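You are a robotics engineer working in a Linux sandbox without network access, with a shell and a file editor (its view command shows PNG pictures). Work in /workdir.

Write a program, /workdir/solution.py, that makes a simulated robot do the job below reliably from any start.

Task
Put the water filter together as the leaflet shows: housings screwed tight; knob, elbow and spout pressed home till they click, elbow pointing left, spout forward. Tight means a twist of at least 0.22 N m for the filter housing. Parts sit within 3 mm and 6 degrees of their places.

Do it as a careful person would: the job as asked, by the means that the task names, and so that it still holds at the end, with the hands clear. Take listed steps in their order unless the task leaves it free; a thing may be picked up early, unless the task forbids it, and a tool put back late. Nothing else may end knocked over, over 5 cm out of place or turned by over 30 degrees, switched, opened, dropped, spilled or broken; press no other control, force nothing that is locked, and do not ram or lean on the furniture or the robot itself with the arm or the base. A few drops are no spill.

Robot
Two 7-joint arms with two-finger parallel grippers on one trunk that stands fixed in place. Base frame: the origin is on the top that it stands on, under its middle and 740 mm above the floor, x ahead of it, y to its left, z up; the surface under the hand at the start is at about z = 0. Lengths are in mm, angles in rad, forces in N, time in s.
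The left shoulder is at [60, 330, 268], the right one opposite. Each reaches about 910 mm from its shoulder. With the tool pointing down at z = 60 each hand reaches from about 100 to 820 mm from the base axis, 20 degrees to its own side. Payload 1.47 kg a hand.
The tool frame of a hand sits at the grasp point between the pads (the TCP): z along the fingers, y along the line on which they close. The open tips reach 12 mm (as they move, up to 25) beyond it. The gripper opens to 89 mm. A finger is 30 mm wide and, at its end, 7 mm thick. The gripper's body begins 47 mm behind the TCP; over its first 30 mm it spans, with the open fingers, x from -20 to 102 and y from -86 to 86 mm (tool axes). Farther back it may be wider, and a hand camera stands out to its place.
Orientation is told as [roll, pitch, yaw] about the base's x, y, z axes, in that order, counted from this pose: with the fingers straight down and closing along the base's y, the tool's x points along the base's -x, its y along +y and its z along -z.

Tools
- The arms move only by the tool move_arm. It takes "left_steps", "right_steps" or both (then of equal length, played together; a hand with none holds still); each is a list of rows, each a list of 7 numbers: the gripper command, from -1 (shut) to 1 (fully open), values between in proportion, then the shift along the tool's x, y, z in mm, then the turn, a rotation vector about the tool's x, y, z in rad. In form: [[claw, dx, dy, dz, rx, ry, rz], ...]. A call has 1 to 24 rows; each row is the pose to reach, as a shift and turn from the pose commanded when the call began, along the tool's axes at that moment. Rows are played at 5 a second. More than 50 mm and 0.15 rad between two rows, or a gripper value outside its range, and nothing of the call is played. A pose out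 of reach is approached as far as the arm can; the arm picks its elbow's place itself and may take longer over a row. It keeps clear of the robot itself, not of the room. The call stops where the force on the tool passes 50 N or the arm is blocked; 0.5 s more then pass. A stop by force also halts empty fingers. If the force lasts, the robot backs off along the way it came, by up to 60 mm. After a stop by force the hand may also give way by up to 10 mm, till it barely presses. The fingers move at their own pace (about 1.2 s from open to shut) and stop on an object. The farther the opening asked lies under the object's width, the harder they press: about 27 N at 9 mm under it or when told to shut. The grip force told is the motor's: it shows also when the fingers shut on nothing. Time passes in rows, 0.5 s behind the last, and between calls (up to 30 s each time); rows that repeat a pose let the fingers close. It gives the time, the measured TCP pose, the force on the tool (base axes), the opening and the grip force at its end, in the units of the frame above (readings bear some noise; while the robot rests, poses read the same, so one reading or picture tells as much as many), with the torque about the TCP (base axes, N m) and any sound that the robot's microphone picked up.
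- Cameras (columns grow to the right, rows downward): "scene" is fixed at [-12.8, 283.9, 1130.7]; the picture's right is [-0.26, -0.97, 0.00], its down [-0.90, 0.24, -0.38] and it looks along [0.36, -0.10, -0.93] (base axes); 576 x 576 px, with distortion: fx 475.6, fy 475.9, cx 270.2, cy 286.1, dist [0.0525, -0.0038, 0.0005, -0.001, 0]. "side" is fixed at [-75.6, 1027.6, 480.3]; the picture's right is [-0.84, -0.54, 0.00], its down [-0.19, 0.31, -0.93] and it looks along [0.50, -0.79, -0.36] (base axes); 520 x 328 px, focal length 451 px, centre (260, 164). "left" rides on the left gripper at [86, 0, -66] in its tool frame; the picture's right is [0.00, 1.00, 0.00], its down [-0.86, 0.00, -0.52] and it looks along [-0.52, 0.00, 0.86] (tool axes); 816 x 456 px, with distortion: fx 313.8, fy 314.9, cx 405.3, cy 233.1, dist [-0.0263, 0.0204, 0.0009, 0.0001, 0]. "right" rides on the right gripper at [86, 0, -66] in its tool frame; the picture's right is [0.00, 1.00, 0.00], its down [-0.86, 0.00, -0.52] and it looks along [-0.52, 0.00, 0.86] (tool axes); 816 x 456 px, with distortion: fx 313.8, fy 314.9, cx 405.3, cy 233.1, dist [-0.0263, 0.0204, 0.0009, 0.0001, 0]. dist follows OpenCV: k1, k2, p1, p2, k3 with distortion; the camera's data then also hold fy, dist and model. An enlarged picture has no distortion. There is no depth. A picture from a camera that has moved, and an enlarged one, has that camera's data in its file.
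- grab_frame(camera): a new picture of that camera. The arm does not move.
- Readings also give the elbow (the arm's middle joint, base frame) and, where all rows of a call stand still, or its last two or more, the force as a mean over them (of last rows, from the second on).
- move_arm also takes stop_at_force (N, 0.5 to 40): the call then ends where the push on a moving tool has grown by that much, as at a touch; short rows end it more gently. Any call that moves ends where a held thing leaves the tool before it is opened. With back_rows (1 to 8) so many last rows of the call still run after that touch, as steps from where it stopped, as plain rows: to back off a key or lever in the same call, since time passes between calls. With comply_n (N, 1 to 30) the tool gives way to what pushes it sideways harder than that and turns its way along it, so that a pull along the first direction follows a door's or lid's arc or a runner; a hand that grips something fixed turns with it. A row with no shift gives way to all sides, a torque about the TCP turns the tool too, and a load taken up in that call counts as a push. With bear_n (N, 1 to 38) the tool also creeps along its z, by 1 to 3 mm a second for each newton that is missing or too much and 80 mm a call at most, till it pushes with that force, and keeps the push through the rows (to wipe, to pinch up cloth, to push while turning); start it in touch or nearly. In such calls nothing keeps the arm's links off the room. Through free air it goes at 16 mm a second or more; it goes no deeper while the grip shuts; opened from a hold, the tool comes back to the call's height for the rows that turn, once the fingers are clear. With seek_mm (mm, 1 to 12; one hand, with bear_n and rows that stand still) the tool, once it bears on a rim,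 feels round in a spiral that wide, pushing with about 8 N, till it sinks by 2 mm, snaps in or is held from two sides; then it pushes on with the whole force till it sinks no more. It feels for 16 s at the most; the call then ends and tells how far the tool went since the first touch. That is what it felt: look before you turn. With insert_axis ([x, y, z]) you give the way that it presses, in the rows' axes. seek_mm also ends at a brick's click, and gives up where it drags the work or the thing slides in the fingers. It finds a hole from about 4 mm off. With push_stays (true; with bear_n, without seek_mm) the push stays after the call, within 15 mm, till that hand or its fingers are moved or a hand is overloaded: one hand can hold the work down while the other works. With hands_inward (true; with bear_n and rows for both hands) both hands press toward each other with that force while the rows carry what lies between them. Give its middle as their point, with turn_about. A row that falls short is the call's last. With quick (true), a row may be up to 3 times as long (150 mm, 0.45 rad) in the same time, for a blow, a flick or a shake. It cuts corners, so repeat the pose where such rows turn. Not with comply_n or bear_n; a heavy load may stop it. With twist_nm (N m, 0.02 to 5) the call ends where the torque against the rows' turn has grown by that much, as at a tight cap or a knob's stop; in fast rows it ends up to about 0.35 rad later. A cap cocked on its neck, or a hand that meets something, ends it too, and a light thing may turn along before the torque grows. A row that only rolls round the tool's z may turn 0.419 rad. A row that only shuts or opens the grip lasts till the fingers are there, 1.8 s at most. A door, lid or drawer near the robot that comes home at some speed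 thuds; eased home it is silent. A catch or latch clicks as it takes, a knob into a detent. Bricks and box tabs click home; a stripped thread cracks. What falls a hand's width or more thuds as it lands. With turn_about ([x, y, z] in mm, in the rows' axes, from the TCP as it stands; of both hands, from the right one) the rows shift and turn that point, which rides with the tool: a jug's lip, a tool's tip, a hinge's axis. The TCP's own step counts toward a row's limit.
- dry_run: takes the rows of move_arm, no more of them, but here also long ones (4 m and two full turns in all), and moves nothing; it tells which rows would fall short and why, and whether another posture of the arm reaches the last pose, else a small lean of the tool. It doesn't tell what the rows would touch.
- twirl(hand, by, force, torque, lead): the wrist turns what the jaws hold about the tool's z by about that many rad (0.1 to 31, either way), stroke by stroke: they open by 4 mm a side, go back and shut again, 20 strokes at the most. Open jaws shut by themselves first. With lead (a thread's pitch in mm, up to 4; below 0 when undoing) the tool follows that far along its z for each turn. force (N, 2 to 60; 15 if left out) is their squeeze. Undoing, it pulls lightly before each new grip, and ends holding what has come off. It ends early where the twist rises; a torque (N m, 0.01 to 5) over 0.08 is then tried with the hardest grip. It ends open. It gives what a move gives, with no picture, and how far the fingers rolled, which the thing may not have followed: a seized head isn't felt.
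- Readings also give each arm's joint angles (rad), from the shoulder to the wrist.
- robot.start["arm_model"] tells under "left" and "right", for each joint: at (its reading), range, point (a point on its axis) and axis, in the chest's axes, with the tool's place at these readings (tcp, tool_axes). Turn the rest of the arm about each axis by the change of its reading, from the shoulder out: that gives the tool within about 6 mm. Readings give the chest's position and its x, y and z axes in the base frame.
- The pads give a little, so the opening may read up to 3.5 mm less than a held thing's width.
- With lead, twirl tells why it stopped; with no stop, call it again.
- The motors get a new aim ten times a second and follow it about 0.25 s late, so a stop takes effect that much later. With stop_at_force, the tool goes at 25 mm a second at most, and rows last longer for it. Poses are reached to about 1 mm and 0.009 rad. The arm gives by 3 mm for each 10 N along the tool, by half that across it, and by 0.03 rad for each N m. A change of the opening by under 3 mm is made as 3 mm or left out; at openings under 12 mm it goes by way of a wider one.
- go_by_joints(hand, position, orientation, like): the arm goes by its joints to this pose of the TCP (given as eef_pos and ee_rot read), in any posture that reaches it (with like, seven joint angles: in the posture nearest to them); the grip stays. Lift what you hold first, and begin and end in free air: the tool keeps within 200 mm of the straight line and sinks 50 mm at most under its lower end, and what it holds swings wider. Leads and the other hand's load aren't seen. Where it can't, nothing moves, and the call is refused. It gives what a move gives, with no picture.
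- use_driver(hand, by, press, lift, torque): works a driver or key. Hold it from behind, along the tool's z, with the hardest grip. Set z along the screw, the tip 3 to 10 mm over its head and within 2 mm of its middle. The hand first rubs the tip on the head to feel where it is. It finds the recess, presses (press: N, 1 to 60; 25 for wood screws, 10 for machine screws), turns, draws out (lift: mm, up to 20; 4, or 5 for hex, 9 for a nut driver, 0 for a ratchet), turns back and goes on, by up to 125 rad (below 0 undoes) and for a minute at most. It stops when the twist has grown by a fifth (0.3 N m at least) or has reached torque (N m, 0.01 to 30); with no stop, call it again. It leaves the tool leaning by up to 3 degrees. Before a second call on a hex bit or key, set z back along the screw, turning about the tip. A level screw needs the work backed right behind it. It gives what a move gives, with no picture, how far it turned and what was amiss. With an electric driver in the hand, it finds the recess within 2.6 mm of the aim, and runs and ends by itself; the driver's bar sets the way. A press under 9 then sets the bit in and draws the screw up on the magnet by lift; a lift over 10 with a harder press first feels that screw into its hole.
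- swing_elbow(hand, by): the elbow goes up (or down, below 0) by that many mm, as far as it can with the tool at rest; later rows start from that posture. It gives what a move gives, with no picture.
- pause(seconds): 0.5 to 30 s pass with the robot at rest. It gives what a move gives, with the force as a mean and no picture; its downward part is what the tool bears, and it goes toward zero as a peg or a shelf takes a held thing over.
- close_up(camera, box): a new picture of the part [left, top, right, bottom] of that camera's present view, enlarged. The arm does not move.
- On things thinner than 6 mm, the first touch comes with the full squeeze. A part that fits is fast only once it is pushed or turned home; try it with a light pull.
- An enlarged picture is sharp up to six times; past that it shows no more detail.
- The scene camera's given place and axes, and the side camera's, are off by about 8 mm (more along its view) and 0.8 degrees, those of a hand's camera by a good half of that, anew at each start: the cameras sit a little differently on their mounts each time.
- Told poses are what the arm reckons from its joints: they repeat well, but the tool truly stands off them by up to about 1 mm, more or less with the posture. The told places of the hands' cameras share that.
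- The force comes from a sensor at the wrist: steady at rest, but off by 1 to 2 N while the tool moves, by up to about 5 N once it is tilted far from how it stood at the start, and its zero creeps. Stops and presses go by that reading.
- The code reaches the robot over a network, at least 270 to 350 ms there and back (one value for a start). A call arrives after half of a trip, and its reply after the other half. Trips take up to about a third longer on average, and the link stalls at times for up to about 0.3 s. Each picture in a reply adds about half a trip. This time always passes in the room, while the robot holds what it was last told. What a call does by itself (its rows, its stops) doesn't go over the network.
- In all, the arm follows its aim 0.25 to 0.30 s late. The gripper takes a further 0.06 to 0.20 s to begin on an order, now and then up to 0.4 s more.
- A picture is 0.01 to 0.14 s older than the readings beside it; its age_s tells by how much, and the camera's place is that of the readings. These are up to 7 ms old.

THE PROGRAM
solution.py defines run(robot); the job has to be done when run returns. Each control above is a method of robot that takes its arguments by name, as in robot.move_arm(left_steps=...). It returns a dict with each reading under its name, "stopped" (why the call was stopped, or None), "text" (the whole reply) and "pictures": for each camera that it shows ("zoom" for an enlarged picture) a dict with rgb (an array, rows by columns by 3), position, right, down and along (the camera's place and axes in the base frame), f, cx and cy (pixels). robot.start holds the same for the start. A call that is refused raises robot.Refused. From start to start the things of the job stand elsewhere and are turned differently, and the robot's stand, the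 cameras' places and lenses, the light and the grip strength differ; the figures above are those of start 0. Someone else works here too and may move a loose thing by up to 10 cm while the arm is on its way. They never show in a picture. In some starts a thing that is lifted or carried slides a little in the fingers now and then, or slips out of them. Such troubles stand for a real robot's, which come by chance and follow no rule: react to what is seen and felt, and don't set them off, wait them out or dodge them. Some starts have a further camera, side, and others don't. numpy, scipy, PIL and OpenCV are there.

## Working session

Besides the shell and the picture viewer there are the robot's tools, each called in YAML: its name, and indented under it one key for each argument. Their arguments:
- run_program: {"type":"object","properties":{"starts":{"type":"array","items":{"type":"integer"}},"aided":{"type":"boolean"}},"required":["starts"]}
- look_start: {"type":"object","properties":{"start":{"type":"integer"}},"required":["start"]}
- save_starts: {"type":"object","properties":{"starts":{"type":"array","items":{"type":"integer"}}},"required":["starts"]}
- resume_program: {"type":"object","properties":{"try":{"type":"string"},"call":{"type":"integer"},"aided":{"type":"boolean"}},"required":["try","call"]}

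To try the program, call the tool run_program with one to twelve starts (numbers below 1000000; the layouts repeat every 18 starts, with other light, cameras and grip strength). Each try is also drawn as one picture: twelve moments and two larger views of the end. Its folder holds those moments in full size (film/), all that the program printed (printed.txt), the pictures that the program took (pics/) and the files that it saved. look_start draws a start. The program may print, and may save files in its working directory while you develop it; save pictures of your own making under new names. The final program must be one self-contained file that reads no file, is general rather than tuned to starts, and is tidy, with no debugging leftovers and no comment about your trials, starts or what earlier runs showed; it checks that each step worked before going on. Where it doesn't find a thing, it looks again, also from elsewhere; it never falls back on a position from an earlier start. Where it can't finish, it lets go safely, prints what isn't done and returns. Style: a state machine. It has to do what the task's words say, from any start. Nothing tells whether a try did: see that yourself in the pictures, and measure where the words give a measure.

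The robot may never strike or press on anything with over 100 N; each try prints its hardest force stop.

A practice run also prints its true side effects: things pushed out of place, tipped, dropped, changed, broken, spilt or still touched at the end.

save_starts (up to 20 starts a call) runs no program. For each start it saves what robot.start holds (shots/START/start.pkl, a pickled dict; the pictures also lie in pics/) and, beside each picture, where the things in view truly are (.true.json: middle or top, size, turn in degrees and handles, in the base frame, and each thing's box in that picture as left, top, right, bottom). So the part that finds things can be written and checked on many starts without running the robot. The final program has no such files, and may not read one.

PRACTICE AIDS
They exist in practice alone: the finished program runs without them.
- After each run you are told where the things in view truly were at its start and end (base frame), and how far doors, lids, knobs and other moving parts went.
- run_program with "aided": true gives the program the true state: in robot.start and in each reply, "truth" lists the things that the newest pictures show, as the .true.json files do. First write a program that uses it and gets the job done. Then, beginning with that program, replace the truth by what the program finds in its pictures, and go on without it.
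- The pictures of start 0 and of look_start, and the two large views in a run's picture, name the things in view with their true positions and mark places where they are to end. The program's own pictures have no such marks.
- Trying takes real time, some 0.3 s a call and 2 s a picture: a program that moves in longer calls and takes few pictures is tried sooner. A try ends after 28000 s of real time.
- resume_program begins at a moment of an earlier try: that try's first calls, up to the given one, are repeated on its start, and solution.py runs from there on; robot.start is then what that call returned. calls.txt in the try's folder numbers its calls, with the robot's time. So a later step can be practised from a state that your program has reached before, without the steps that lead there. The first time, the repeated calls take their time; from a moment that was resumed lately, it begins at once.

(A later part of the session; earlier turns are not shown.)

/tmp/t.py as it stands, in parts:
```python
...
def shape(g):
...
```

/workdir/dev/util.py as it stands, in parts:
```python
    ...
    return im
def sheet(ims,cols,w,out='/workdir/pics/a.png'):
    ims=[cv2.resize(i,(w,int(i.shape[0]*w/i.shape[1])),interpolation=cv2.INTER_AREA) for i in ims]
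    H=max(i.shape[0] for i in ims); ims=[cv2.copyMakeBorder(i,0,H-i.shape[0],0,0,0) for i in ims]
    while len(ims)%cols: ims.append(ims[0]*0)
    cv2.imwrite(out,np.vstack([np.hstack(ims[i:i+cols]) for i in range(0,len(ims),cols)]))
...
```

run_program:
  starts: [9,5,8]
  aided: true

```text
start 9: the program ran to its end; ended at 209 s after 121 calls; force stops 0; side effects: none; picture: runs/017_start9/film.png
truly, at the start (base frame, mm): water filter base middle [501.0, -9.0, 31.0], turned -161.0 degrees; rubber seal middle [250.0, 452.0, 15.0], turned -8.0 degrees; sediment cartridge middle [433.0, 316.0, 47.0], turned -8.0 degrees; rubber seal middle [349.0, 438.0, 15.0], turned -8.0 degrees; carbon cartridge middle [275.0, 337.0, 47.0], turned -13.0 degrees; rubber seal middle [448.0, 425.0, 15.0], turned -8.0 degrees; mineral cartridge middle [334.0, 330.0, 47.0], turned -8.0 degrees; filter housing middle [221.0, -226.0, 57.0], turned 3.0 degrees; filter housing middle [321.0, -222.0, 57.0], turned 3.0 degrees; filter housing middle [421.0, -217.0, 57.0], turned 3.0 degrees; filter spout middle [427.0, -343.0, 88.0], turned 3.0 degrees; inlet elbow middle [326.0, -325.0, 28.0], turned 93.0 degrees; flow knob middle [280.0, -325.0, 13.0], turned -7.0 degrees; cartridge tray middle [341.0, 384.0, 6.0], turned -98.0 degrees; water filter leaflet middle [640.0, 445.0, 133.0], turned -90.0 degrees; housing tray middle [324.0, -277.0, 10.0], turned -87.0 degrees
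truly, at the end (base frame, mm): water filter base middle [501.0, -9.0, 31.0], turned -161.0 degrees; rubber seal middle [250.0, 452.0, 15.0], turned -8.0 degrees; sediment cartridge middle [433.0, 316.0, 47.0], turned -8.0 degrees; rubber seal middle [349.0, 438.0, 15.0], turned -8.0 degrees; carbon cartridge middle [275.0, 337.0, 47.0], turned -13.0 degrees; rubber seal middle [448.0, 425.0, 15.0], turned -8.0 degrees; mineral cartridge middle [334.0, 330.0, 47.0], turned -8.0 degrees; filter housing middle [221.0, -226.0, 57.0], turned 3.0 degrees; filter housing middle [321.0, -222.0, 57.0], turned 3.0 degrees; filter housing middle [421.0, -217.0, 57.0], turned 3.0 degrees; filter spout middle [427.0, -343.0, 88.0], turned 3.0 degrees; inlet elbow middle [326.0, -325.0, 28.0], turned 93.0 degrees; flow knob middle [472.0, -8.0, 44.0], turned -160.0 degrees; checked napkin middle [130.0, -619.0, 17.0], its own corners [[77.0, -616.0, 25.0], [139.0, -707.0, 3.0], [106.0, -661.0, 32.0], [70.0, -508.0, 3.0]], 19% lying open; cartridge tray middle [341.0, 384.0, 6.0], turned -98.0 degrees
280.3 -324.4    2.2] [-0.1  0.2  0. ] grip cost 0.0 rest False
[66 t97 cpu23] APPROACH left knob
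     fit 3 find_again m0.45 n27 moved [-1.4 -1.2  0.2] [-0.   0.1  0. ] -> [ 278.9 -325.5    2.4] [-0.1  0.2  0. ]
     fit 4 find_again m0.47 n48 moved [-0.4 -0.   1.1] [-0.1 -0.   0. ] -> [ 278.5 -325.6    3.6] [-0.1  0.2 -0. ]
[74 t133 cpu24] GRIP left knob
     #76 move_arm {'stop_at_force': 6} at [ 278.7 -325.6   32.2] op 39.3 F[-0.1 -0.1  0. ] T[0.01, -0.01, 0.0]  
[79 t141 cpu24] CARRY left knob
     #81 go_by_joints {} at [447.2   3.6 135.1] op 0.0 F[ 0.3  0.3 -0.3] T[-0.01, 0.03, 0.0] stopped (left hand): the held thing left the tool; the commanded pose  
carry: stopped (left hand): the held thing left the tool; the commanded pose is now the measured one
[81 t148 cpu24] RECOVER left knob
[82 t150 cpu24] SURVEY left knob
     wall [738.   0.   0.] [0. 0. 0.] 
     leaflet [543.5 445.3   0.1] [ 0.  -0.  -0.4] true [640. 445. 133.]
     base [500.9  -8.5   0.3] [  -0.     0.1 -161.7] true [501.  -9.  31.]
     tray [ 324.7 -275.9    0. ] [ 0.  -0.   2.8] true [ 324. -277.   10.]
     tray [340.2 385.5   0.1] [ -0.    0.  172.1] true [341. 384.   6.]
     seal [248.8 452.4  10. ] [0.5 0.1 0. ] true [250. 452.  15.]
     seal [349.3 438.7   8.9] [-0.   0.1 -0. ] true [349. 438.  15.]
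     seal [447.9 424.6   9.7] [0.4 0.8 0. ] true [448. 425.  15.]
     housing [ 321.8 -221.7    2.8] [-0.3 -0.3  0. ] true [ 321. -222.   57.]
     housing [ 422.7 -217.4    2.7] [-0.6 -0.8  0. ] true [ 421. -217.   57.]
     housing [ 221.3 -226.1    2.8] [0.4 0.2 0. ] true [ 221. -226.   57.]
     sediment cartridge [433.3 314.5   1.8] [-0.1  0.2 -1.9] true [433. 316.  47.]
     mineral cartridge [334.9 327.8   5.2] [0.7 0.5 0. ] true [334. 330.  47.]
     knob [468.2  -0.7  44.6] [ -1.2  89.8 -64. ] true [472.  -8.  44.]
     carbon cartridge [276.5 335.1   4.1] [-0.2 -0.   0. ] true [275. 337.  47.]
     spout [ 426.7 -313.1   21.6] [  0.2   0.9 -88.6] true [ 427. -343.   88.]
     holder [ 426.7 -313.1   21.6] [  0.2   0.9 -88.6] 
     elbow [ 327.7 -317.    16.1] [  0.   -0.6 -91. ] true [ 326. -325.   28.]
     holder [ 327.7 -317.    16.1] [  0.   -0.6 -91. ] 
[121 t209 cpu46] MAKE_ROOM left knob
[121 t209 cpu46] CHOOSE left knob
choose: there is no room to take the knob
[121 t209 cpu46] RECOVER left knob
[121 t209 cpu46] GIVE_UP left knob
Not done: knob, seal, seal, seal, sediment cartridge, carbon cartridge, mineral cartridge, housing, housing, housing, elbow, spout

start 5: the program ran to its end; ended at 497 s after 281 calls; force stops 0; side effects: none; picture: runs/017_start5/film.png
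truly, at the start (base frame, mm): water filter base middle [486.0, -234.0, 31.0], turned -24.0 degrees; rubber seal middle [262.0, 97.0, 15.0], turned -3.0 degrees; sediment cartridge middle [457.0, -23.0, 47.0], turned -3.0 degrees; rubber seal middle [362.0, 92.0, 15.0], turned -3.0 degrees; carbon cartridge middle [300.0, -7.0, 47.0], turned -92.0 degrees; rubber seal middle [462.0, 87.0, 15.0], turned -3.0 degrees; mineral cartridge middle [357.0, -18.0, 47.0], turned -3.0 degrees; filter housing middle [95.0, -482.0, 28.0], turned -112.0 degrees; filter housing middle [340.0, -525.0, 57.0], turned 0.0 degrees; filter housing middle [440.0, -525.0, 57.0], turned 0.0 degrees; filter spout middle [440.0, -651.0, 88.0], turned 0.0 degrees; inlet elbow middle [340.0, -628.0, 28.0], turned 90.0 degrees; flow knob middle [242.0, -539.0, 13.0], turned -141.0 degrees; water filter leaflet middle [640.0, 145.0, 133.0], turned -90.0 degrees; cartridge tray middle [359.0, 37.0, 6.0], turned -93.0 degrees; checked napkin middle [130.0, -919.0, 17.0], its own corners [[77.0, -916.0, 25.0], [139.0, -1007.0, 3.0], [106.0, -961.0, 32.0], [70.0, -808.0, 3.0]], 19% lying open
truly, at the end (base frame, mm): water filter base middle [486.0, -234.0, 31.0], turned -24.0 degrees; rubber seal middle [497.0, -219.0, 54.0], turned 125.0 degrees; sediment cartridge middle [457.0, -23.0, 47.0], turned -3.0 degrees; rubber seal middle [414.0, -187.0, 35.0], turned 110.0 degrees; carbon cartridge middle [300.0, -7.0, 47.0], turned -92.0 degrees; rubber seal middle [508.0, -217.0, 45.0], turned 145.0 degrees; mineral cartridge middle [357.0, -18.0, 47.0], turned -3.0 degrees; filter housing middle [95.0, -482.0, 28.0], turned -112.0 degrees; filter housing middle [340.0, -525.0, 57.0], turned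 0.0 degrees; filter housing middle [440.0, -525.0, 57.0], turned 0.0 degrees; filter spout middle [440.0, -651.0, 88.0], turned 0.0 degrees; inlet elbow middle [340.0, -628.0, 28.0], turned 90.0 degrees; flow knob middle [506.0, -294.0, 45.0], turned -84.0 degrees; cartridge tray middle [359.0, 37.0, 6.0], turned -93.0 degrees; water filter leaflet middle [640.0, 145.0, 133.0], turned -90.0 degrees; housing tray middle [340.0, -580.0, 10.0], turned -90.0 degrees
[ 342.4 -621.2   21.1] [  0.5  -0.2 -91.8] 
[245 t402 cpu85] MAKE_ROOM right seal
[245 t402 cpu85] CHOOSE right seal
     chose right seal [262.9  96.   10.8] [  0.1   0.5 165. ] grip cost 0.0 rest False
[245 t402 cpu85] APPROACH right seal
     fit 33 find_again m0.70 n74 moved [-0.7  1.2 -0.5] [-0.1 -0.  -0. ] -> [262.2  97.1  10.2] [  0.3   0.5 165. ]
     fit 34 find_again m0.66 n120 moved [-0.2  0.   0.9] [ 0.2  0.2 -0. ] -> [262.   97.2  11.1] [  0.1   0.3 165. ]
[253 t443 cpu85] GRIP right seal
     #255 move_arm {'stop_at_force': 6} at [255.5  74.6  37.3] op 24.9 F[0.3 0.1 0.6] T[0.0, 0.03, 0.0]  
[258 t451 cpu86] CARRY right seal
[260 t457 cpu86] ALIGN right seal
     fit 35 find_again m0.68 n206 moved [0.2 0.7 0. ] [ 0.1 -0.1  0.2] -> [ 487.  -233.7    0. ] [  0.1  -0.1 -23.4]
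     fit 36 find_again m0.70 n217 moved [ 0. -0.  0.] [ 0.1 -0.1  0. ] -> [ 487.  -233.7    0. ] [  0.1  -0.  -23.4]
     fit 37 measure_hold m0.41 n39 moved [ 0.1 -0.6  1.7] [-1.2 -0.2 -0. ] -> [ 516.7 -212.6  120.9] [ -0.1  -1.2 -68.8]
     fit 38 find_again m0.76 n377 moved [-0.2 -0.  -0.1] [ 0.1 -0.2 -0.1] -> [ 486.8 -233.7   -0.1] [  0.2  -0.1 -23.4]
     fit 39 find_again m0.76 n383 moved [ 0.1 -0.  -0.1] [ 0.2 -0.1 -0. ] -> [ 487.  -233.7   -0.1] [  0.2  -0.  -23.4]
     fit 40 measure_hold m0.41 n39 moved [ 0.2 -0.2 -1. ] [-1.4 -0.6 -0. ] -> [ 516.8 -211.7   76.4] [  0.2  -1.4 -68.2]
[270 t467 cpu86] DROP right seal
     #271 move_arm {'stop_at_force': 5} at [ 514.1 -213.    79.9] op 10.3 F[0.4 0.3 0.5] T[-0.04, 0.03, 0.01]  
     #272 move_arm {'stop_at_force': 5} at [ 514.8 -213.3   78.1] op 10.3 F[ 0.5 -0.2  1.2] T[-0.02, 0.07, 0.0] stopped in row 5 (right hand): the force on the tool changed by as muc 
     fit 41 measure_hold m0.50 n46 moved [-0.1 -0.2  0. ] [-0.3  0.   0. ] -> [ 516.8 -211.5   55.8] [ -0.3  -0.  -68.3]
     #275 move_arm {'bear_n': 9, 'seek_mm': 4} at [ 518.6 -211.6   71.4] op 10.8 F[-2.2 -3.5  7.5] T[-0.09, 0.16, -0.01]  
     #276 move_arm {'stop_at_force': 6} at [ 518.9 -211.2   71.3] op 10.8 F[-4.1 -4.1 11.6] T[-0.18, 0.25, -0.02]  
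[277 t493 cpu86] RELEASE right seal
[279 t495 cpu86] VERIFY right seal
     fit 42 find_again m0.01 n3 moved [0.  0.1 0.2] [-0.1  0.1  0. ] -> [ 492.5 -220.9   32.1] [  0.1   0.  -23.4]
verify: the seal is not where it was
[281 t496 cpu86] RECOVER right seal
[281 t496 cpu86] GIVE_UP right seal
Not done: seal, seal, sediment cartridge, carbon cartridge, mineral cartridge, housing, housing, housing, elbow, spout

start 8: the program ran to its end; ended at 215 s after 112 calls; force stops 0; side effects: none; picture: runs/017_start8/film.png
truly, at the start (base frame, mm): water filter base middle [497.0, -94.0, 31.0], turned 159.0 degrees; rubber seal middle [238.0, 329.0, 15.0], turned 8.0 degrees; sediment cartridge middle [452.0, 250.0, 47.0], turned 8.0 degrees; rubber seal middle [337.0, 344.0, 15.0], turned 8.0 degrees; carbon cartridge middle [244.0, 259.0, 47.0], turned 36.0 degrees; rubber seal middle [436.0, 358.0, 15.0], turned 8.0 degrees; mineral cartridge middle [353.0, 235.0, 47.0], turned 8.0 degrees; filter housing middle [243.0, -288.0, 57.0], turned -70.0 degrees; filter housing middle [354.0, -346.0, 57.0], turned -13.0 degrees; filter housing middle [452.0, -368.0, 57.0], turned -13.0 degrees; filter spout middle [424.0, -491.0, 88.0], turned -13.0 degrees; inlet elbow middle [332.0, -447.0, 28.0], turned 77.0 degrees; flow knob middle [200.0, -395.0, 13.0], turned -107.0 degrees; cartridge tray middle [345.0, 290.0, 6.0], turned -82.0 degrees; water filter leaflet middle [643.0, 334.0, 133.0], turned -90.0 degrees; housing tray middle [342.0, -400.0, 10.0], turned -103.0 degrees
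truly, at the end (base frame, mm): water filter base middle [497.0, -94.0, 31.0], turned 159.0 degrees; rubber seal middle [238.0, 329.0, 15.0], turned 8.0 degrees; sediment cartridge middle [452.0, 250.0, 47.0], turned 8.0 degrees; rubber seal middle [337.0, 344.0, 15.0], turned 8.0 degrees; carbon cartridge middle [244.0, 259.0, 47.0], turned 36.0 degrees; rubber seal middle [436.0, 358.0, 15.0], turned 8.0 degrees; mineral cartridge middle [353.0, 235.0, 47.0], turned 8.0 degrees; filter housing middle [243.0, -288.0, 57.0], turned -70.0 degrees; filter housing middle [354.0, -346.0, 57.0], turned -13.0 degrees; filter housing middle [452.0, -368.0, 57.0], turned -13.0 degrees; filter spout middle [424.0, -491.0, 88.0], turned -13.0 degrees; inlet elbow middle [332.0, -447.0, 28.0], turned 77.0 degrees; flow knob middle [200.0, -395.0, 13.0], turned -107.0 degrees; water filter leaflet middle [643.0, 334.0, 133.0], turned -90.0 degrees; checked napkin middle [130.0, -719.0, 17.0], its own corners [[77.0, -716.0, 25.0], [139.0, -807.0, 3.0], [106.0, -761.0, 32.0], [70.0, -608.0, 3.0]], 19% lying open; cartridge tray middle [345.0, 290.0, 6.0], turned -82.0 degrees
200. -395.   13.]
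     carbon cartridge [243.9 259.3   2.2] [-0.1  0.5 -0. ] true [244. 259.  47.]
     spout [ 431.3 -462.8   20.3] [  -0.5    0.4 -103.9] true [ 424. -491.   88.]
     holder [ 431.3 -462.8   20.3] [  -0.5    0.4 -103.9] 
     elbow [ 334.7 -440.4   18.4] [   0.8    0.  -105.4] true [ 332. -447.   28.]
     holder [ 334.7 -440.4   18.4] [   0.8    0.  -105.4] 
[67 t100 cpu23] MAKE_ROOM left knob
[67 t100 cpu23] CHOOSE left knob
     chose left knob [ 198.2 -396.7    5.3] [-0.2  0.  90. ] grip cost 6.5 rest False
[67 t100 cpu24] APPROACH left knob
approach: it found no way there; nothing moved
[69 t128 cpu24] RECOVER left knob
[70 t130 cpu24] SURVEY left knob
     wall [738.   0.   0.] [0. 0. 0.] 
     leaflet [547.  336.8  -0.2] [-0.  -0.  -0.3] true [643. 334. 133.]
     base [498.9 -94.6  -1.6] [  0.    0.1 159.1] true [497. -94.  31.]
     tray [346.2 290.4   0. ] [-0.   0.   8.4] true [345. 290.   6.]
     tray [ 341.5 -402.2    0.1] [  0.   -0.  167.7] true [ 342. -400.   10.]
     seal [437.8 359.4   9.5] [-0.2  0.  -0. ] true [436. 358.  15.]
     seal [337.8 344.7   9.1] [ 0.2 -0.3  0. ] true [337. 344.  15.]
     seal [238.4 330.3   9. ] [ 0.4 -0.2  0. ] true [238. 329.  15.]
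     housing [ 452.8 -367.6    0.8] [ 0.3 -0.2 -0. ] true [ 452. -368.   57.]
     housing [ 353.3 -346.7    0.5] [ 0.1 -0.1 -0. ] true [ 354. -346.   57.]
     housing [ 242.1 -288.8    3. ] [ 0.1  0.5 -0. ] true [ 243. -288.   57.]
     sediment cartridge [451.8 249.9   1.6] [-0.4  1.  -0. ] true [452. 250.  47.]
     mineral cartridge [353.  235.5   1.7] [-0.5  0.6 -0. ] true [353. 235.  47.]
     knob [ 198.  -396.     4.2] [-0.  -0.2  0. ] true [ 200. -395.   13.]
     carbon cartridge [244.1 259.7   2.5] [-0.1  0.5 -0. ] true [244. 259.  47.]
     spout [ 431.  -462.8   19.9] [  -0.2    1.  -103.8] true [ 424. -491.   88.]
     holder [ 431.  -462.8   19.9] [  -0.2    1.  -103.8] 
     elbow [ 333.7 -440.7   18.3] [   0.    -0.4 -104.1] true [ 332. -447.   28.]
     holder [ 333.7 -440.7   18.3] [   0.    -0.4 -104.1] 
[108 t189 cpu46] MAKE_ROOM left knob
[108 t189 cpu46] CHOOSE left knob
     chose left knob [ 198.  -396.     4.2] [-0.2  0.  90. ] grip cost 3.0 rest False
[108 t189 cpu46] APPROACH left knob
approach: it found no way there; nothing moved
[110 t214 cpu47] RECOVER left knob
[110 t214 cpu47] GIVE_UP left knob
Not done: knob, seal, seal, seal, sediment cartridge, carbon cartridge, mineral cartridge, housing, housing, housing, elbow, spout
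```

```bash
cd /workdir/runs; grep -v "true \[" 017_start5/printed.txt | cut -c1-200 | head -120; cat 017_start9/calls.txt | sed -n 66,84p | cut -c1-250
```

```text
[0 t0 cpu0] CALIBRATE left knob
     fit 1 fit_mount m0.79 n417 moved [-1.1  1.6  2.1] [-0.3 -0.2 -0. ] -> [ 85.4   1.6 -64.7] [-31.3   0.3  90. ]
     fit 2 fit_mount m0.77 n411 moved [-2.1  4.8  7.5] [-0.5  0.1  0.1] -> [ 84.4   4.8 -59.3] [-31.    0.5  90.1]
[28 t39 cpu1] SURVEY left knob
     wall [738.   0.   0.] [0. 0. 0.] 
     holder [ 440.8 -621.5   18.7] [  0.2   1.6 -90.1] 
[66 t93 cpu25] MAKE_ROOM left knob
[66 t93 cpu25] CHOOSE left knob
     chose right knob [ 240.9 -540.5    3.7] [ 0.2 -0.  15. ] grip cost 0.0 rest False
[66 t93 cpu25] APPROACH right knob
     fit 3 find_again m0.54 n31 moved [0.9 1.5 0.3] [0.  0.1 0. ] -> [ 241.8 -539.     4. ] [ 0.2  0.  15. ]
     fit 4 find_again m0.62 n60 moved [-0.2 -0.2  1. ] [-0.1 -0.1 -0. ] -> [ 241.6 -539.2    5. ] [ 0.1 -0.  15. ]
[73 t126 cpu25] GRIP right knob
     #75 move_arm {'stop_at_force': 6} at [ 241.8 -539.3   34.2] op 39.2 F[-0.4 -0.1 -0.1] T[0.02, -0.05, 0.01]  
[78 t134 cpu25] CARRY right knob
[80 t138 cpu25] ALIGN right knob
     fit 5 find_again m0.70 n281 moved [ 0.8 -0.4  0.2] [-0.1  0.2 -0. ] -> [ 486.8 -234.2    0.2] [ -0.2   0.1 -23.5]
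     fit 6 find_again m0.69 n283 moved [-0.1  0.   0.2] [-0.1  0.1 -0. ] -> [ 486.7 -234.2    0.2] [ -0.2   0.1 -23.6]
     fit 7 measure_hold m0.27 n19 moved [ 0.4  0.9 -0.8] [-0.2  0.1 -0. ] -> [ 506.7 -293.   109.5] [ 0.   0.2 66.4]
     fit 8 find_again m0.69 n496 moved [-0.4  0.2  0.3] [-0.1  0.  -0.1] -> [ 486.2 -233.9    0.3] [ -0.1  -0.  -23.7]
     fit 9 find_again m0.69 n496 moved [-0.   0.   0.3] [-0.1  0.   0. ] -> [ 486.2 -233.9    0.3] [ -0.1  -0.  -23.6]
     fit 10 measure_hold m0.21 n16 moved [ 0.3  0.9 -0.7] [-0.1  0.1 -0. ] -> [ 506.7 -292.7   68.1] [ 0.   0.1 66.4]
[90 t148 cpu26] PRESS right knob
     #91 move_arm {'stop_at_force': 5} at [ 507.3 -293.6   77.4] op 24.9 F[-0.5  0.   0.2] T[0.01, -0.09, 0.02]  
     #92 move_arm {'stop_at_force': 5} at [ 506.8 -293.7   74.8] op 24.9 F[-0.8 -0.5  0.3] T[0.03, -0.08, 0.02] stopped in row 4 (right hand): the force on the tool changed by as muc 
     fit 11 measure_hold m0.12 n11 moved [ 0.1  0.4 -0.4] [ 0.1 -0.   0. ] -> [ 507.1 -293.2   55.7] [ 0.  -0.1 66.4]
     #95 move_arm {'bear_n': 9, 'seek_mm': 4} at [ 506.6 -294.2   67. ] op 24.9 F[-1.   0.4  2.4] T[0.0, -0.07, 0.02] stopped in row 2 (right hand): it sank and bears again, or is held fro 
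     #96 move_arm {'stop_at_force': 6} at [ 506.8 -294.3   67. ] op 24.9 F[-0.8  0.1  2.4] T[0.01, -0.05, 0.01]  
     #97 move_arm {'stop_at_force': 16} at [ 506.3 -294.4   65. ] op 24.9 F[-0.3  0.   0.8] T[0.0, -0.1, -0.02] stopped in row 9 (right hand): the force on the tool changed by as muc ['snap']
[97 t159 cpu26] RELEASE right knob
[100 t163 cpu26] VERIFY right knob
     fit 12 find_again m0.45 n27 moved [ 0.2  0.2 -0.2] [-0.2  0.1 -0. ] -> [ 506.6 -293.7   36.2] [ -0.3  -0.  -23.6]
[102 t164 cpu26] CHOOSE right seal
     chose right seal [362.4  90.4  10.6] [   0.3   -0.3 -135. ] grip cost 0.0 rest False
[102 t164 cpu28] APPROACH right seal
     fit 13 find_again m0.59 n64 moved [-0.5  1.1  0.3] [-0.1  0.2 -0. ] -> [361.9  91.5  10.9] [   0.3   -0.5 -135. ]
     fit 14 find_again m0.63 n115 moved [-0.2  0.   0.1] [ 0.3 -0.  -0. ] -> [361.7  91.5  11.1] [   0.    -0.3 -135. ]
[109 t176 cpu28] GRIP right seal
     #111 move_arm {'stop_at_force': 6} at [377.7  76.4  37.2] op 24.9 F[-0.7  0.3  1.1] T[0.01, -0.06, 0.01]  
[114 t183 cpu28] CARRY right seal
[116 t188 cpu28] ALIGN right seal
     fit 15 find_again m0.63 n138 moved [0.5 0.7 0.1] [-0.   0.1  0.2] -> [ 486.7 -233.2    0.1] [ -0.    0.  -23.4]
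     fit 16 find_again m0.68 n159 moved [0.1 0.1 0.2] [-0.1  0.1  0. ] -> [ 486.8 -233.1    0.2] [ -0.1   0.  -23.4]
     fit 17 measure_hold m0.48 n45 moved [ 0.7 -0.3  0.7] [0.5 0.9 0. ] -> [ 424.9 -162.8  120.6] [  0.1   1.  -23.8]
     fit 18 find_again m0.69 n276 moved [ 0.4 -0.3 -0.1] [-0.1  0.  -0. ] -> [ 487.2 -233.5   -0.1] [ -0.1  -0.  -23.4]
     fit 19 find_again m0.71 n303 moved [-0.   0.1 -0. ] [-0.1 -0.   0. ] -> [ 487.2 -233.3   -0. ] [ -0.1  -0.  -23.4]
     fit 20 measure_hold m0.49 n46 moved [ 0.  -0.   0.1] [ 0.1 -0.1 -0. ] -> [ 425.4 -162.6   77.5] [  0.2   0.1 -23.3]
[126 t198 cpu29] DROP right seal
     #127 move_arm {'stop_at_force': 5} at [ 422.8 -164.7   79.7] op 10.8 F[-0.4  0.2  0.3] T[-0.02, -0.07, 0.0]  
     #128 move_arm {'stop_at_force': 5} at [ 422.8 -164.1   78.1] op 10.8 F[-0.1  0.9  0.5] T[0.0, -0.04, 0.01] stopped in row 4 (right hand): the force on the tool changed by as muc 
     fit 21 measure_hold m0.49 n46 moved [ 0.  -0.   0.1] [ 0.1 -0.   0. ] -> [ 425.1 -163.1   56.3] [ -0.2  -0.2 -23.3]
     #131 move_arm {'bear_n': 9, 'seek_mm': 4} at [ 423.9 -163.    71.2] op 10.8 F[-0.2  1.1  1.3] T[0.0, -0.05, 0.01] stopped in row 2 (right hand): it sank and bears again, or is held fro 
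     #132 move_arm {'stop_at_force': 6} at [ 423.9 -163.    71.2] op 10.8 F[-1.  -0.2  3.2] T[0.0, 0.01, 0.0]  
[133 t208 cpu29] RELEASE right seal
[135 t210 cpu29] VERIFY right seal
     fit 22 find_again m0.61 n46 moved [ 0.2 -0.8 -1.5] [ 0.3  1.1 -0. ] -> [ 415.  -187.5   30.4] [ -0.3   1.1 -23.4]
[137 t212 cpu29] CHOOSE right seal
     chose right seal [462.8  85.6  11.1] [  0.5   0.3 135. ] grip cost 0.0 rest False
[137 t212 cpu29] APPROACH right seal
     fit 23 find_again m0.67 n71 moved [-1.1  1.5  0.2] [ 0.2  0.3 -0. ] -> [461.7  87.1  11.3] [  0.6  -0.  135. ]
     fit 24 find_again m0.71 n129 moved [0.1 0.  0.3] [-0. -0.  0.] -> [461.8  87.2  11.6] [  0.6   0.  135. ]
[144 t225 cpu30] GRIP right seal
     #146 move_arm {'stop_at_force': 6} at [445.4  70.1  37.7] op 24.9 F[-0.3 -0.1  0.5] T[0.03, -0.06, 0.0]  
[149 t232 cpu30] CARRY right seal
[151 t238 cpu30] ALIGN right seal
     fit 25 find_again m0.75 n220 moved [-0.3 -0.5  0.1] [ 0.1  0.  -0.1] -> [ 486.9 -233.8    0.1] [  0.1   0.1 -23.5]
     fit 26 find_again m0.76 n233 moved [0.  0.  0.2] [ 0.1  0.  -0. ] -> [ 486.9 -233.8    0.2] [  0.1   0.  -23.5]
     fit 27 measure_hold m0.47 n44 moved [ 0.2 -0.6  0.7] [-2.  -0.7 -0. ] -> [ 517.9 -211.1  121. ] [ -0.1  -2.3 -68.4]
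     fit 28 find_again m0.76 n400 moved [ 0.  -0.   0.1] [ 0.1 -0.  -0.1] -> [ 486.9 -233.8    0.1] [  0.1   0.  -23.5]
     fit 29 find_again m0.76 n397 moved [-0.  -0.   0.1] [ 0.1 -0.   0. ] -> [ 486.9 -233.8    0.1] [  0.1   0.  -23.5]
     fit 30 measure_hold m0.45 n43 moved [-0.  -0.9 -1.1] [-0.4 -0.2  0. ] -> [ 515.7 -212.4   76.1] [  0.1  -0.5 -68.4]
[161 t248 cpu30] DROP right seal
     #162 move_arm {'stop_at_force': 5} at [ 514.4 -212.1   81.8] op 10.3 F[ 0.  -0.1  0.2] T[0.03, -0.01, 0.0]  
     #163 move_arm {'stop_at_force': 5} at [ 515.3 -211.4   74.3] op 10.3 F[ 2.3  0.7 -1.5] T[0.08, -0.11, 0.0] stopped in row 7 (right hand): the force on the tool changed by as muc 
     fit 31 measure_hold m0.52 n48 moved [-0.1 -0.1 -0.2] [0.1 0.3 0. ] -> [ 517.4 -211.2   51.4] [ -0.2   0.6 -68.4]
     #166 move_arm {'bear_n': 9, 'seek_mm': 4} at [ 526.4 -209.2   64.6] op 10.8 F[0.5 0.  1.4] T[0.03, -0.01, -0.01] stopped in row 2 (right hand): it sank and bears again, or is held fro 
     #167 move_arm {'stop_at_force': 6} at [ 526.4 -209.2   64.6] op 10.8 F[0.5 0.3 0.8] T[0.04, -0.02, -0.02]  
[168 t273 cpu31] RELEASE right seal
[170 t275 cpu31] VERIFY right seal
     fit 32 find_again m0.00 n2 moved [-0.  -0.1  0.8] [-0.4  0.1  0. ] -> [ 492.4 -221.1   33. ] [ -0.3  -0.  -23.5]
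verify: the seal is not where it was
[172 t277 cpu31] RECOVER right seal
[173 t279 cpu31] SURVEY right seal
     wall [738.   0.   0.] [0. 0. 0.] 
     holder [ 440.1 -621.5   19.3] [ -0.1   1.7 -90.5] 
     wall [741.   0.   0.] [0. 0. 0.] 
     holder [ 442.3 -621.2   19.8] [  0.4   1.7 -91.5] 
     holder [ 342.4 -621.2   21.1] [  0.5  -0.2 -91.8] 
[245 t402 cpu85] MAKE_ROOM right seal
[245 t402 cpu85] CHOOSE right seal
     chose right seal [262.9  96.   10.8] [  0.1   0.5 165. ] grip cost 0.0 rest False
[245 t402 cpu85] APPROACH right seal
     fit 33 find_again m0.70 n74 moved [-0.7  1.2 -0.5] [-0.1 -0.  -0. ] -> [262.2  97.1  10.2] [  0.3   0.5 165. ]
     fit 34 find_again m0.66 n120 moved [-0.2  0.   0.9] [ 0.2  0.2 -0. ] -> [262.   97.2  11.1] [  0.1   0.3 165. ]
[253 t443 cpu85] GRIP right seal
     #255 move_arm {'stop_at_force': 6} at [255.5  74.6  37.3] op 24.9 F[0.3 0.1 0.6] T[0.0, 0.03, 0.0]  
[258 t451 cpu86] CARRY right seal
[260 t457 cpu86] ALIGN right seal
     fit 35 find_again m0.68 n206 moved [0.2 0.7 0. ] [ 0.1 -0.1  0.2] -> [ 487.  -233.7    0. ] [  0.1  -0.1 -23.4]
     fit 36 find_again m0.70 n217 moved [ 0. -0.  0.] [ 0.1 -0.1  0. ] -> [ 487.  -233.7    0. ] [  0.1  -0.  -23.4]
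     fit 37 measure_hold m0.41 n39 moved [ 0.1 -0.6  1.7] [-1.2 -0.2 -0. ] -> [ 516.7 -212.6  120.9] [ -0.1  -1.2 -68.8]
     fit 38 find_again m0.76 n377 moved [-0.2 -0.  -0.1] [ 0.1 -0.2 -0.1] -> [ 486.8 -233.7   -0.1] [  0.2  -0.1 -23.4]
     fit 39 find_again m0.76 n383 moved [ 0.1 -0.  -0.1] [ 0.2 -0.1 -0. ] -> [ 487.  -233.7   -0.1] [  0.2  -0.  -23.4]
     fit 40 measure_hold m0.41 n39 moved [ 0.2 -0.2 -1. ] [-1.4 -0.6 -0. ] -> [ 516.8 -211.7   76.4] [  0.2  -1.4 -68.2]
[270 t467 cpu86] DROP right seal
     #271 move_arm {'stop_at_force': 5} at [ 514.1 -213.    79.9] op 10.3 F[0.4 0.3 0.5] T[-0.04, 0.03, 0.01]  
     #272 move_arm {'stop_at_force': 5} at [ 514.8 -213.3   78.1] op 10.3 F[ 0.5 -0.2  1.2] T[-0.02, 0.07, 0.0] stopped in row 5 (right hand): the force on the tool changed by as muc 
     fit 41 measure_hold m0.50 n46 moved [-0.1 -0.2  0. ] [-0.3  0.   0. ] -> [ 516.8 -211.5   55.8] [ -0.3  -0.  -68.3]
     #275 move_arm {'bear_n': 9, 'seek_mm': 4} at [ 518.6 -211.6   71.4] op 10.8 F[-2.2 -3.5  7.5] T[-0.09, 0.16, -0.01]  
     #276 move_arm {'stop_at_force': 6} at [ 518.9 -211.2   71.3] op 10.8 F[-4.1 -4.1 11.6] T[-0.18, 0.25, -0.02]  
[277 t493 cpu86] RELEASE right seal
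[279 t495 cpu86] VERIFY right seal
     fit 42 find_again m0.01 n3 moved [0.  0.1 0.2] [-0.1  0.1  0. ] -> [ 492.5 -220.9   32.1] [  0.1   0.  -23.4]
verify: the seal is not where it was
[281 t496 cpu86] RECOVER right seal
[281 t496 cpu86] GIVE_UP right seal
Not done: seal, seal, sediment cartridge, carbon cartridge, mineral cartridge, housing, housing, housing, elbow, spout
66 97.0 s go_by_joints
67 120.4 s move_arm
68 123.5 s go_by_joints
69 126.6 s go_by_joints
70 127.9 s pause
71 128.3 s close_up
72 131.4 s move_arm
73 132.7 s pause
74 133.0 s close_up
75 134.5 s move_arm
76 136.3 s move_arm
77 137.8 s move_arm
78 139.3 s move_arm
79 140.7 s move_arm
80 142.4 s go_by_joints
81 147.9 s go_by_joints
82 149.8 s move_arm
83 152.6 s go_by_joints
84 154.7 s go_by_joints
```

View /workdir/runs/017_start5/film.png

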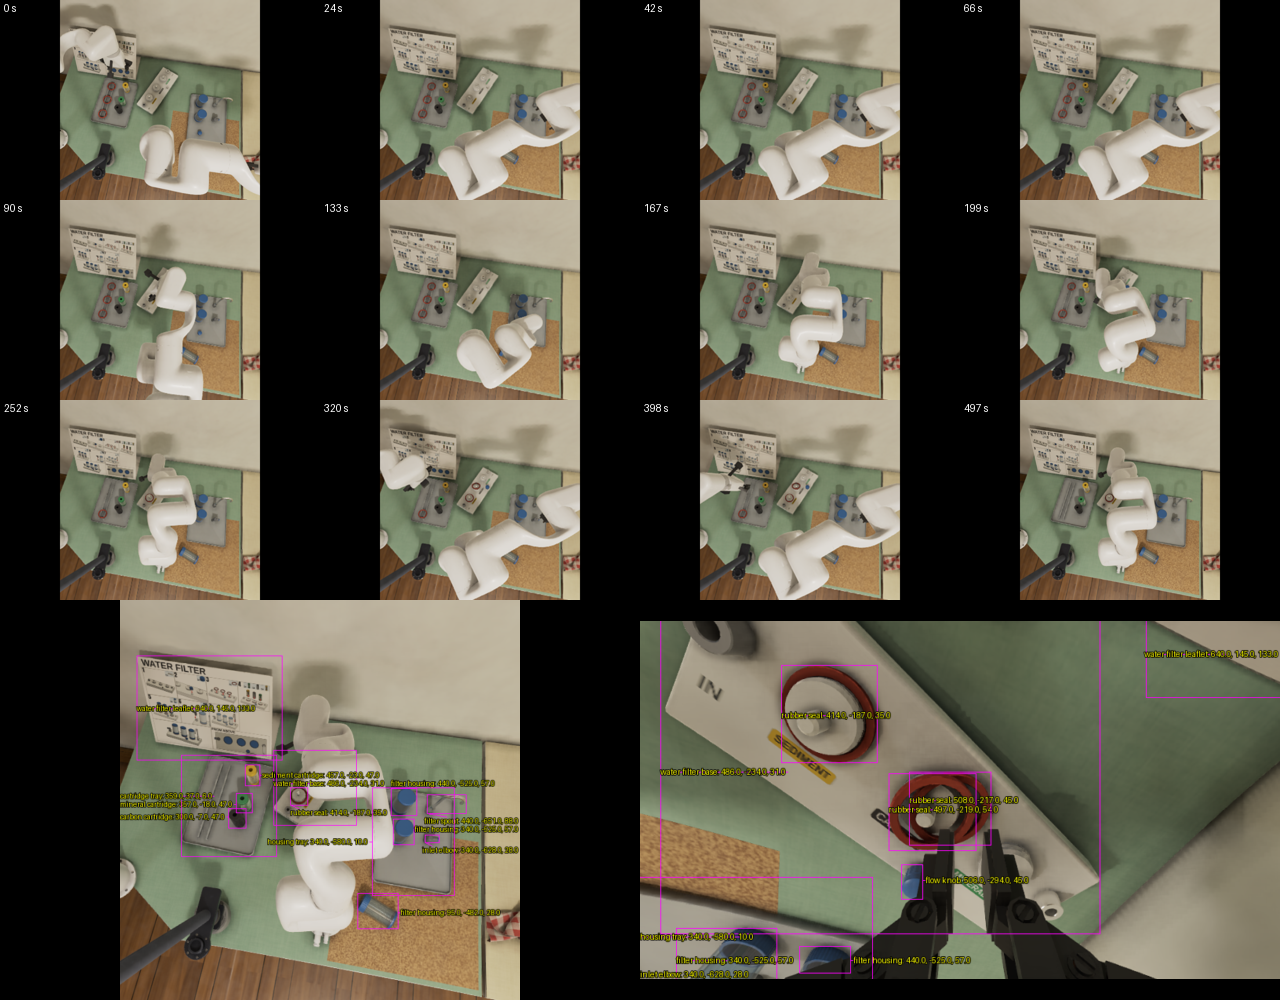

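```bash
cd /workdir/runs/017_start5; ls | head -80 | tr '\n' ' '; cat > /workdir/dev/sh.py <<'EOF'
import sys,cv2,numpy as np,glob
# sh.py run cols width ids...
d=sys.argv[1]; cols=int(sys.argv[2]); w=int(sys.argv[3]); ims=[]
for a in sys.argv[4:]:
    f=f'/workdir/runs/{d}/f{int(a):03d}.jpg' if a.isdigit() else glob.glob(f'/workdir/runs/{d}/{a}')[0]
    i=cv2.imread(f); i=cv2.resize(i,(w,int(i.shape[0]*w/i.shape[1])),interpolation=cv2.INTER_AREA); cv2.putText(i,a[-20:],(4,16),0,.5,(0,255,255),1); ims.append(i)
H=max(i.shape[0] for i in ims); ims=[cv2.copyMakeBorder(i,0,H-i.shape[0],0,0,0) for i in ims]
while len(ims)%cols: ims.append(ims[0]*0)
cv2.imwrite('/workdir/pics/a.png',np.vstack([np.hstack(ims[i:i+cols]) for i in range(0,len(ims),cols)]))
EOF
python3 /workdir/dev/sh.py 017_start5 2 700 21 31 29 10 ; grep -l -i "seal" /workdir/dev/e*.py
```

```text
calls.txt f003.jpg f004.jpg f005.jpg f006.jpg f007.jpg f008.jpg f009.jpg f010.jpg f011.jpg f012.jpg f013.jpg f014.jpg f015.jpg f016.jpg f017.jpg f018.jpg f019.jpg f020.jpg f021.jpg f022.jpg f023.jpg f024.jpg f025.jpg f026.jpg f027.jpg f028.jpg f029.jpg f030.jpg f031.jpg f032.jpg f033.jpg f034.jpg f035.jpg f036.jpg f037.jpg f038.jpg f039.jpg f040.jpg f041.jpg f042.jpg film film.png pics printed.txt solution.py survey1.pkl survey2.pkl survey3.pkl /workdir/dev/e5.py
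/workdir/dev/e6.py
```

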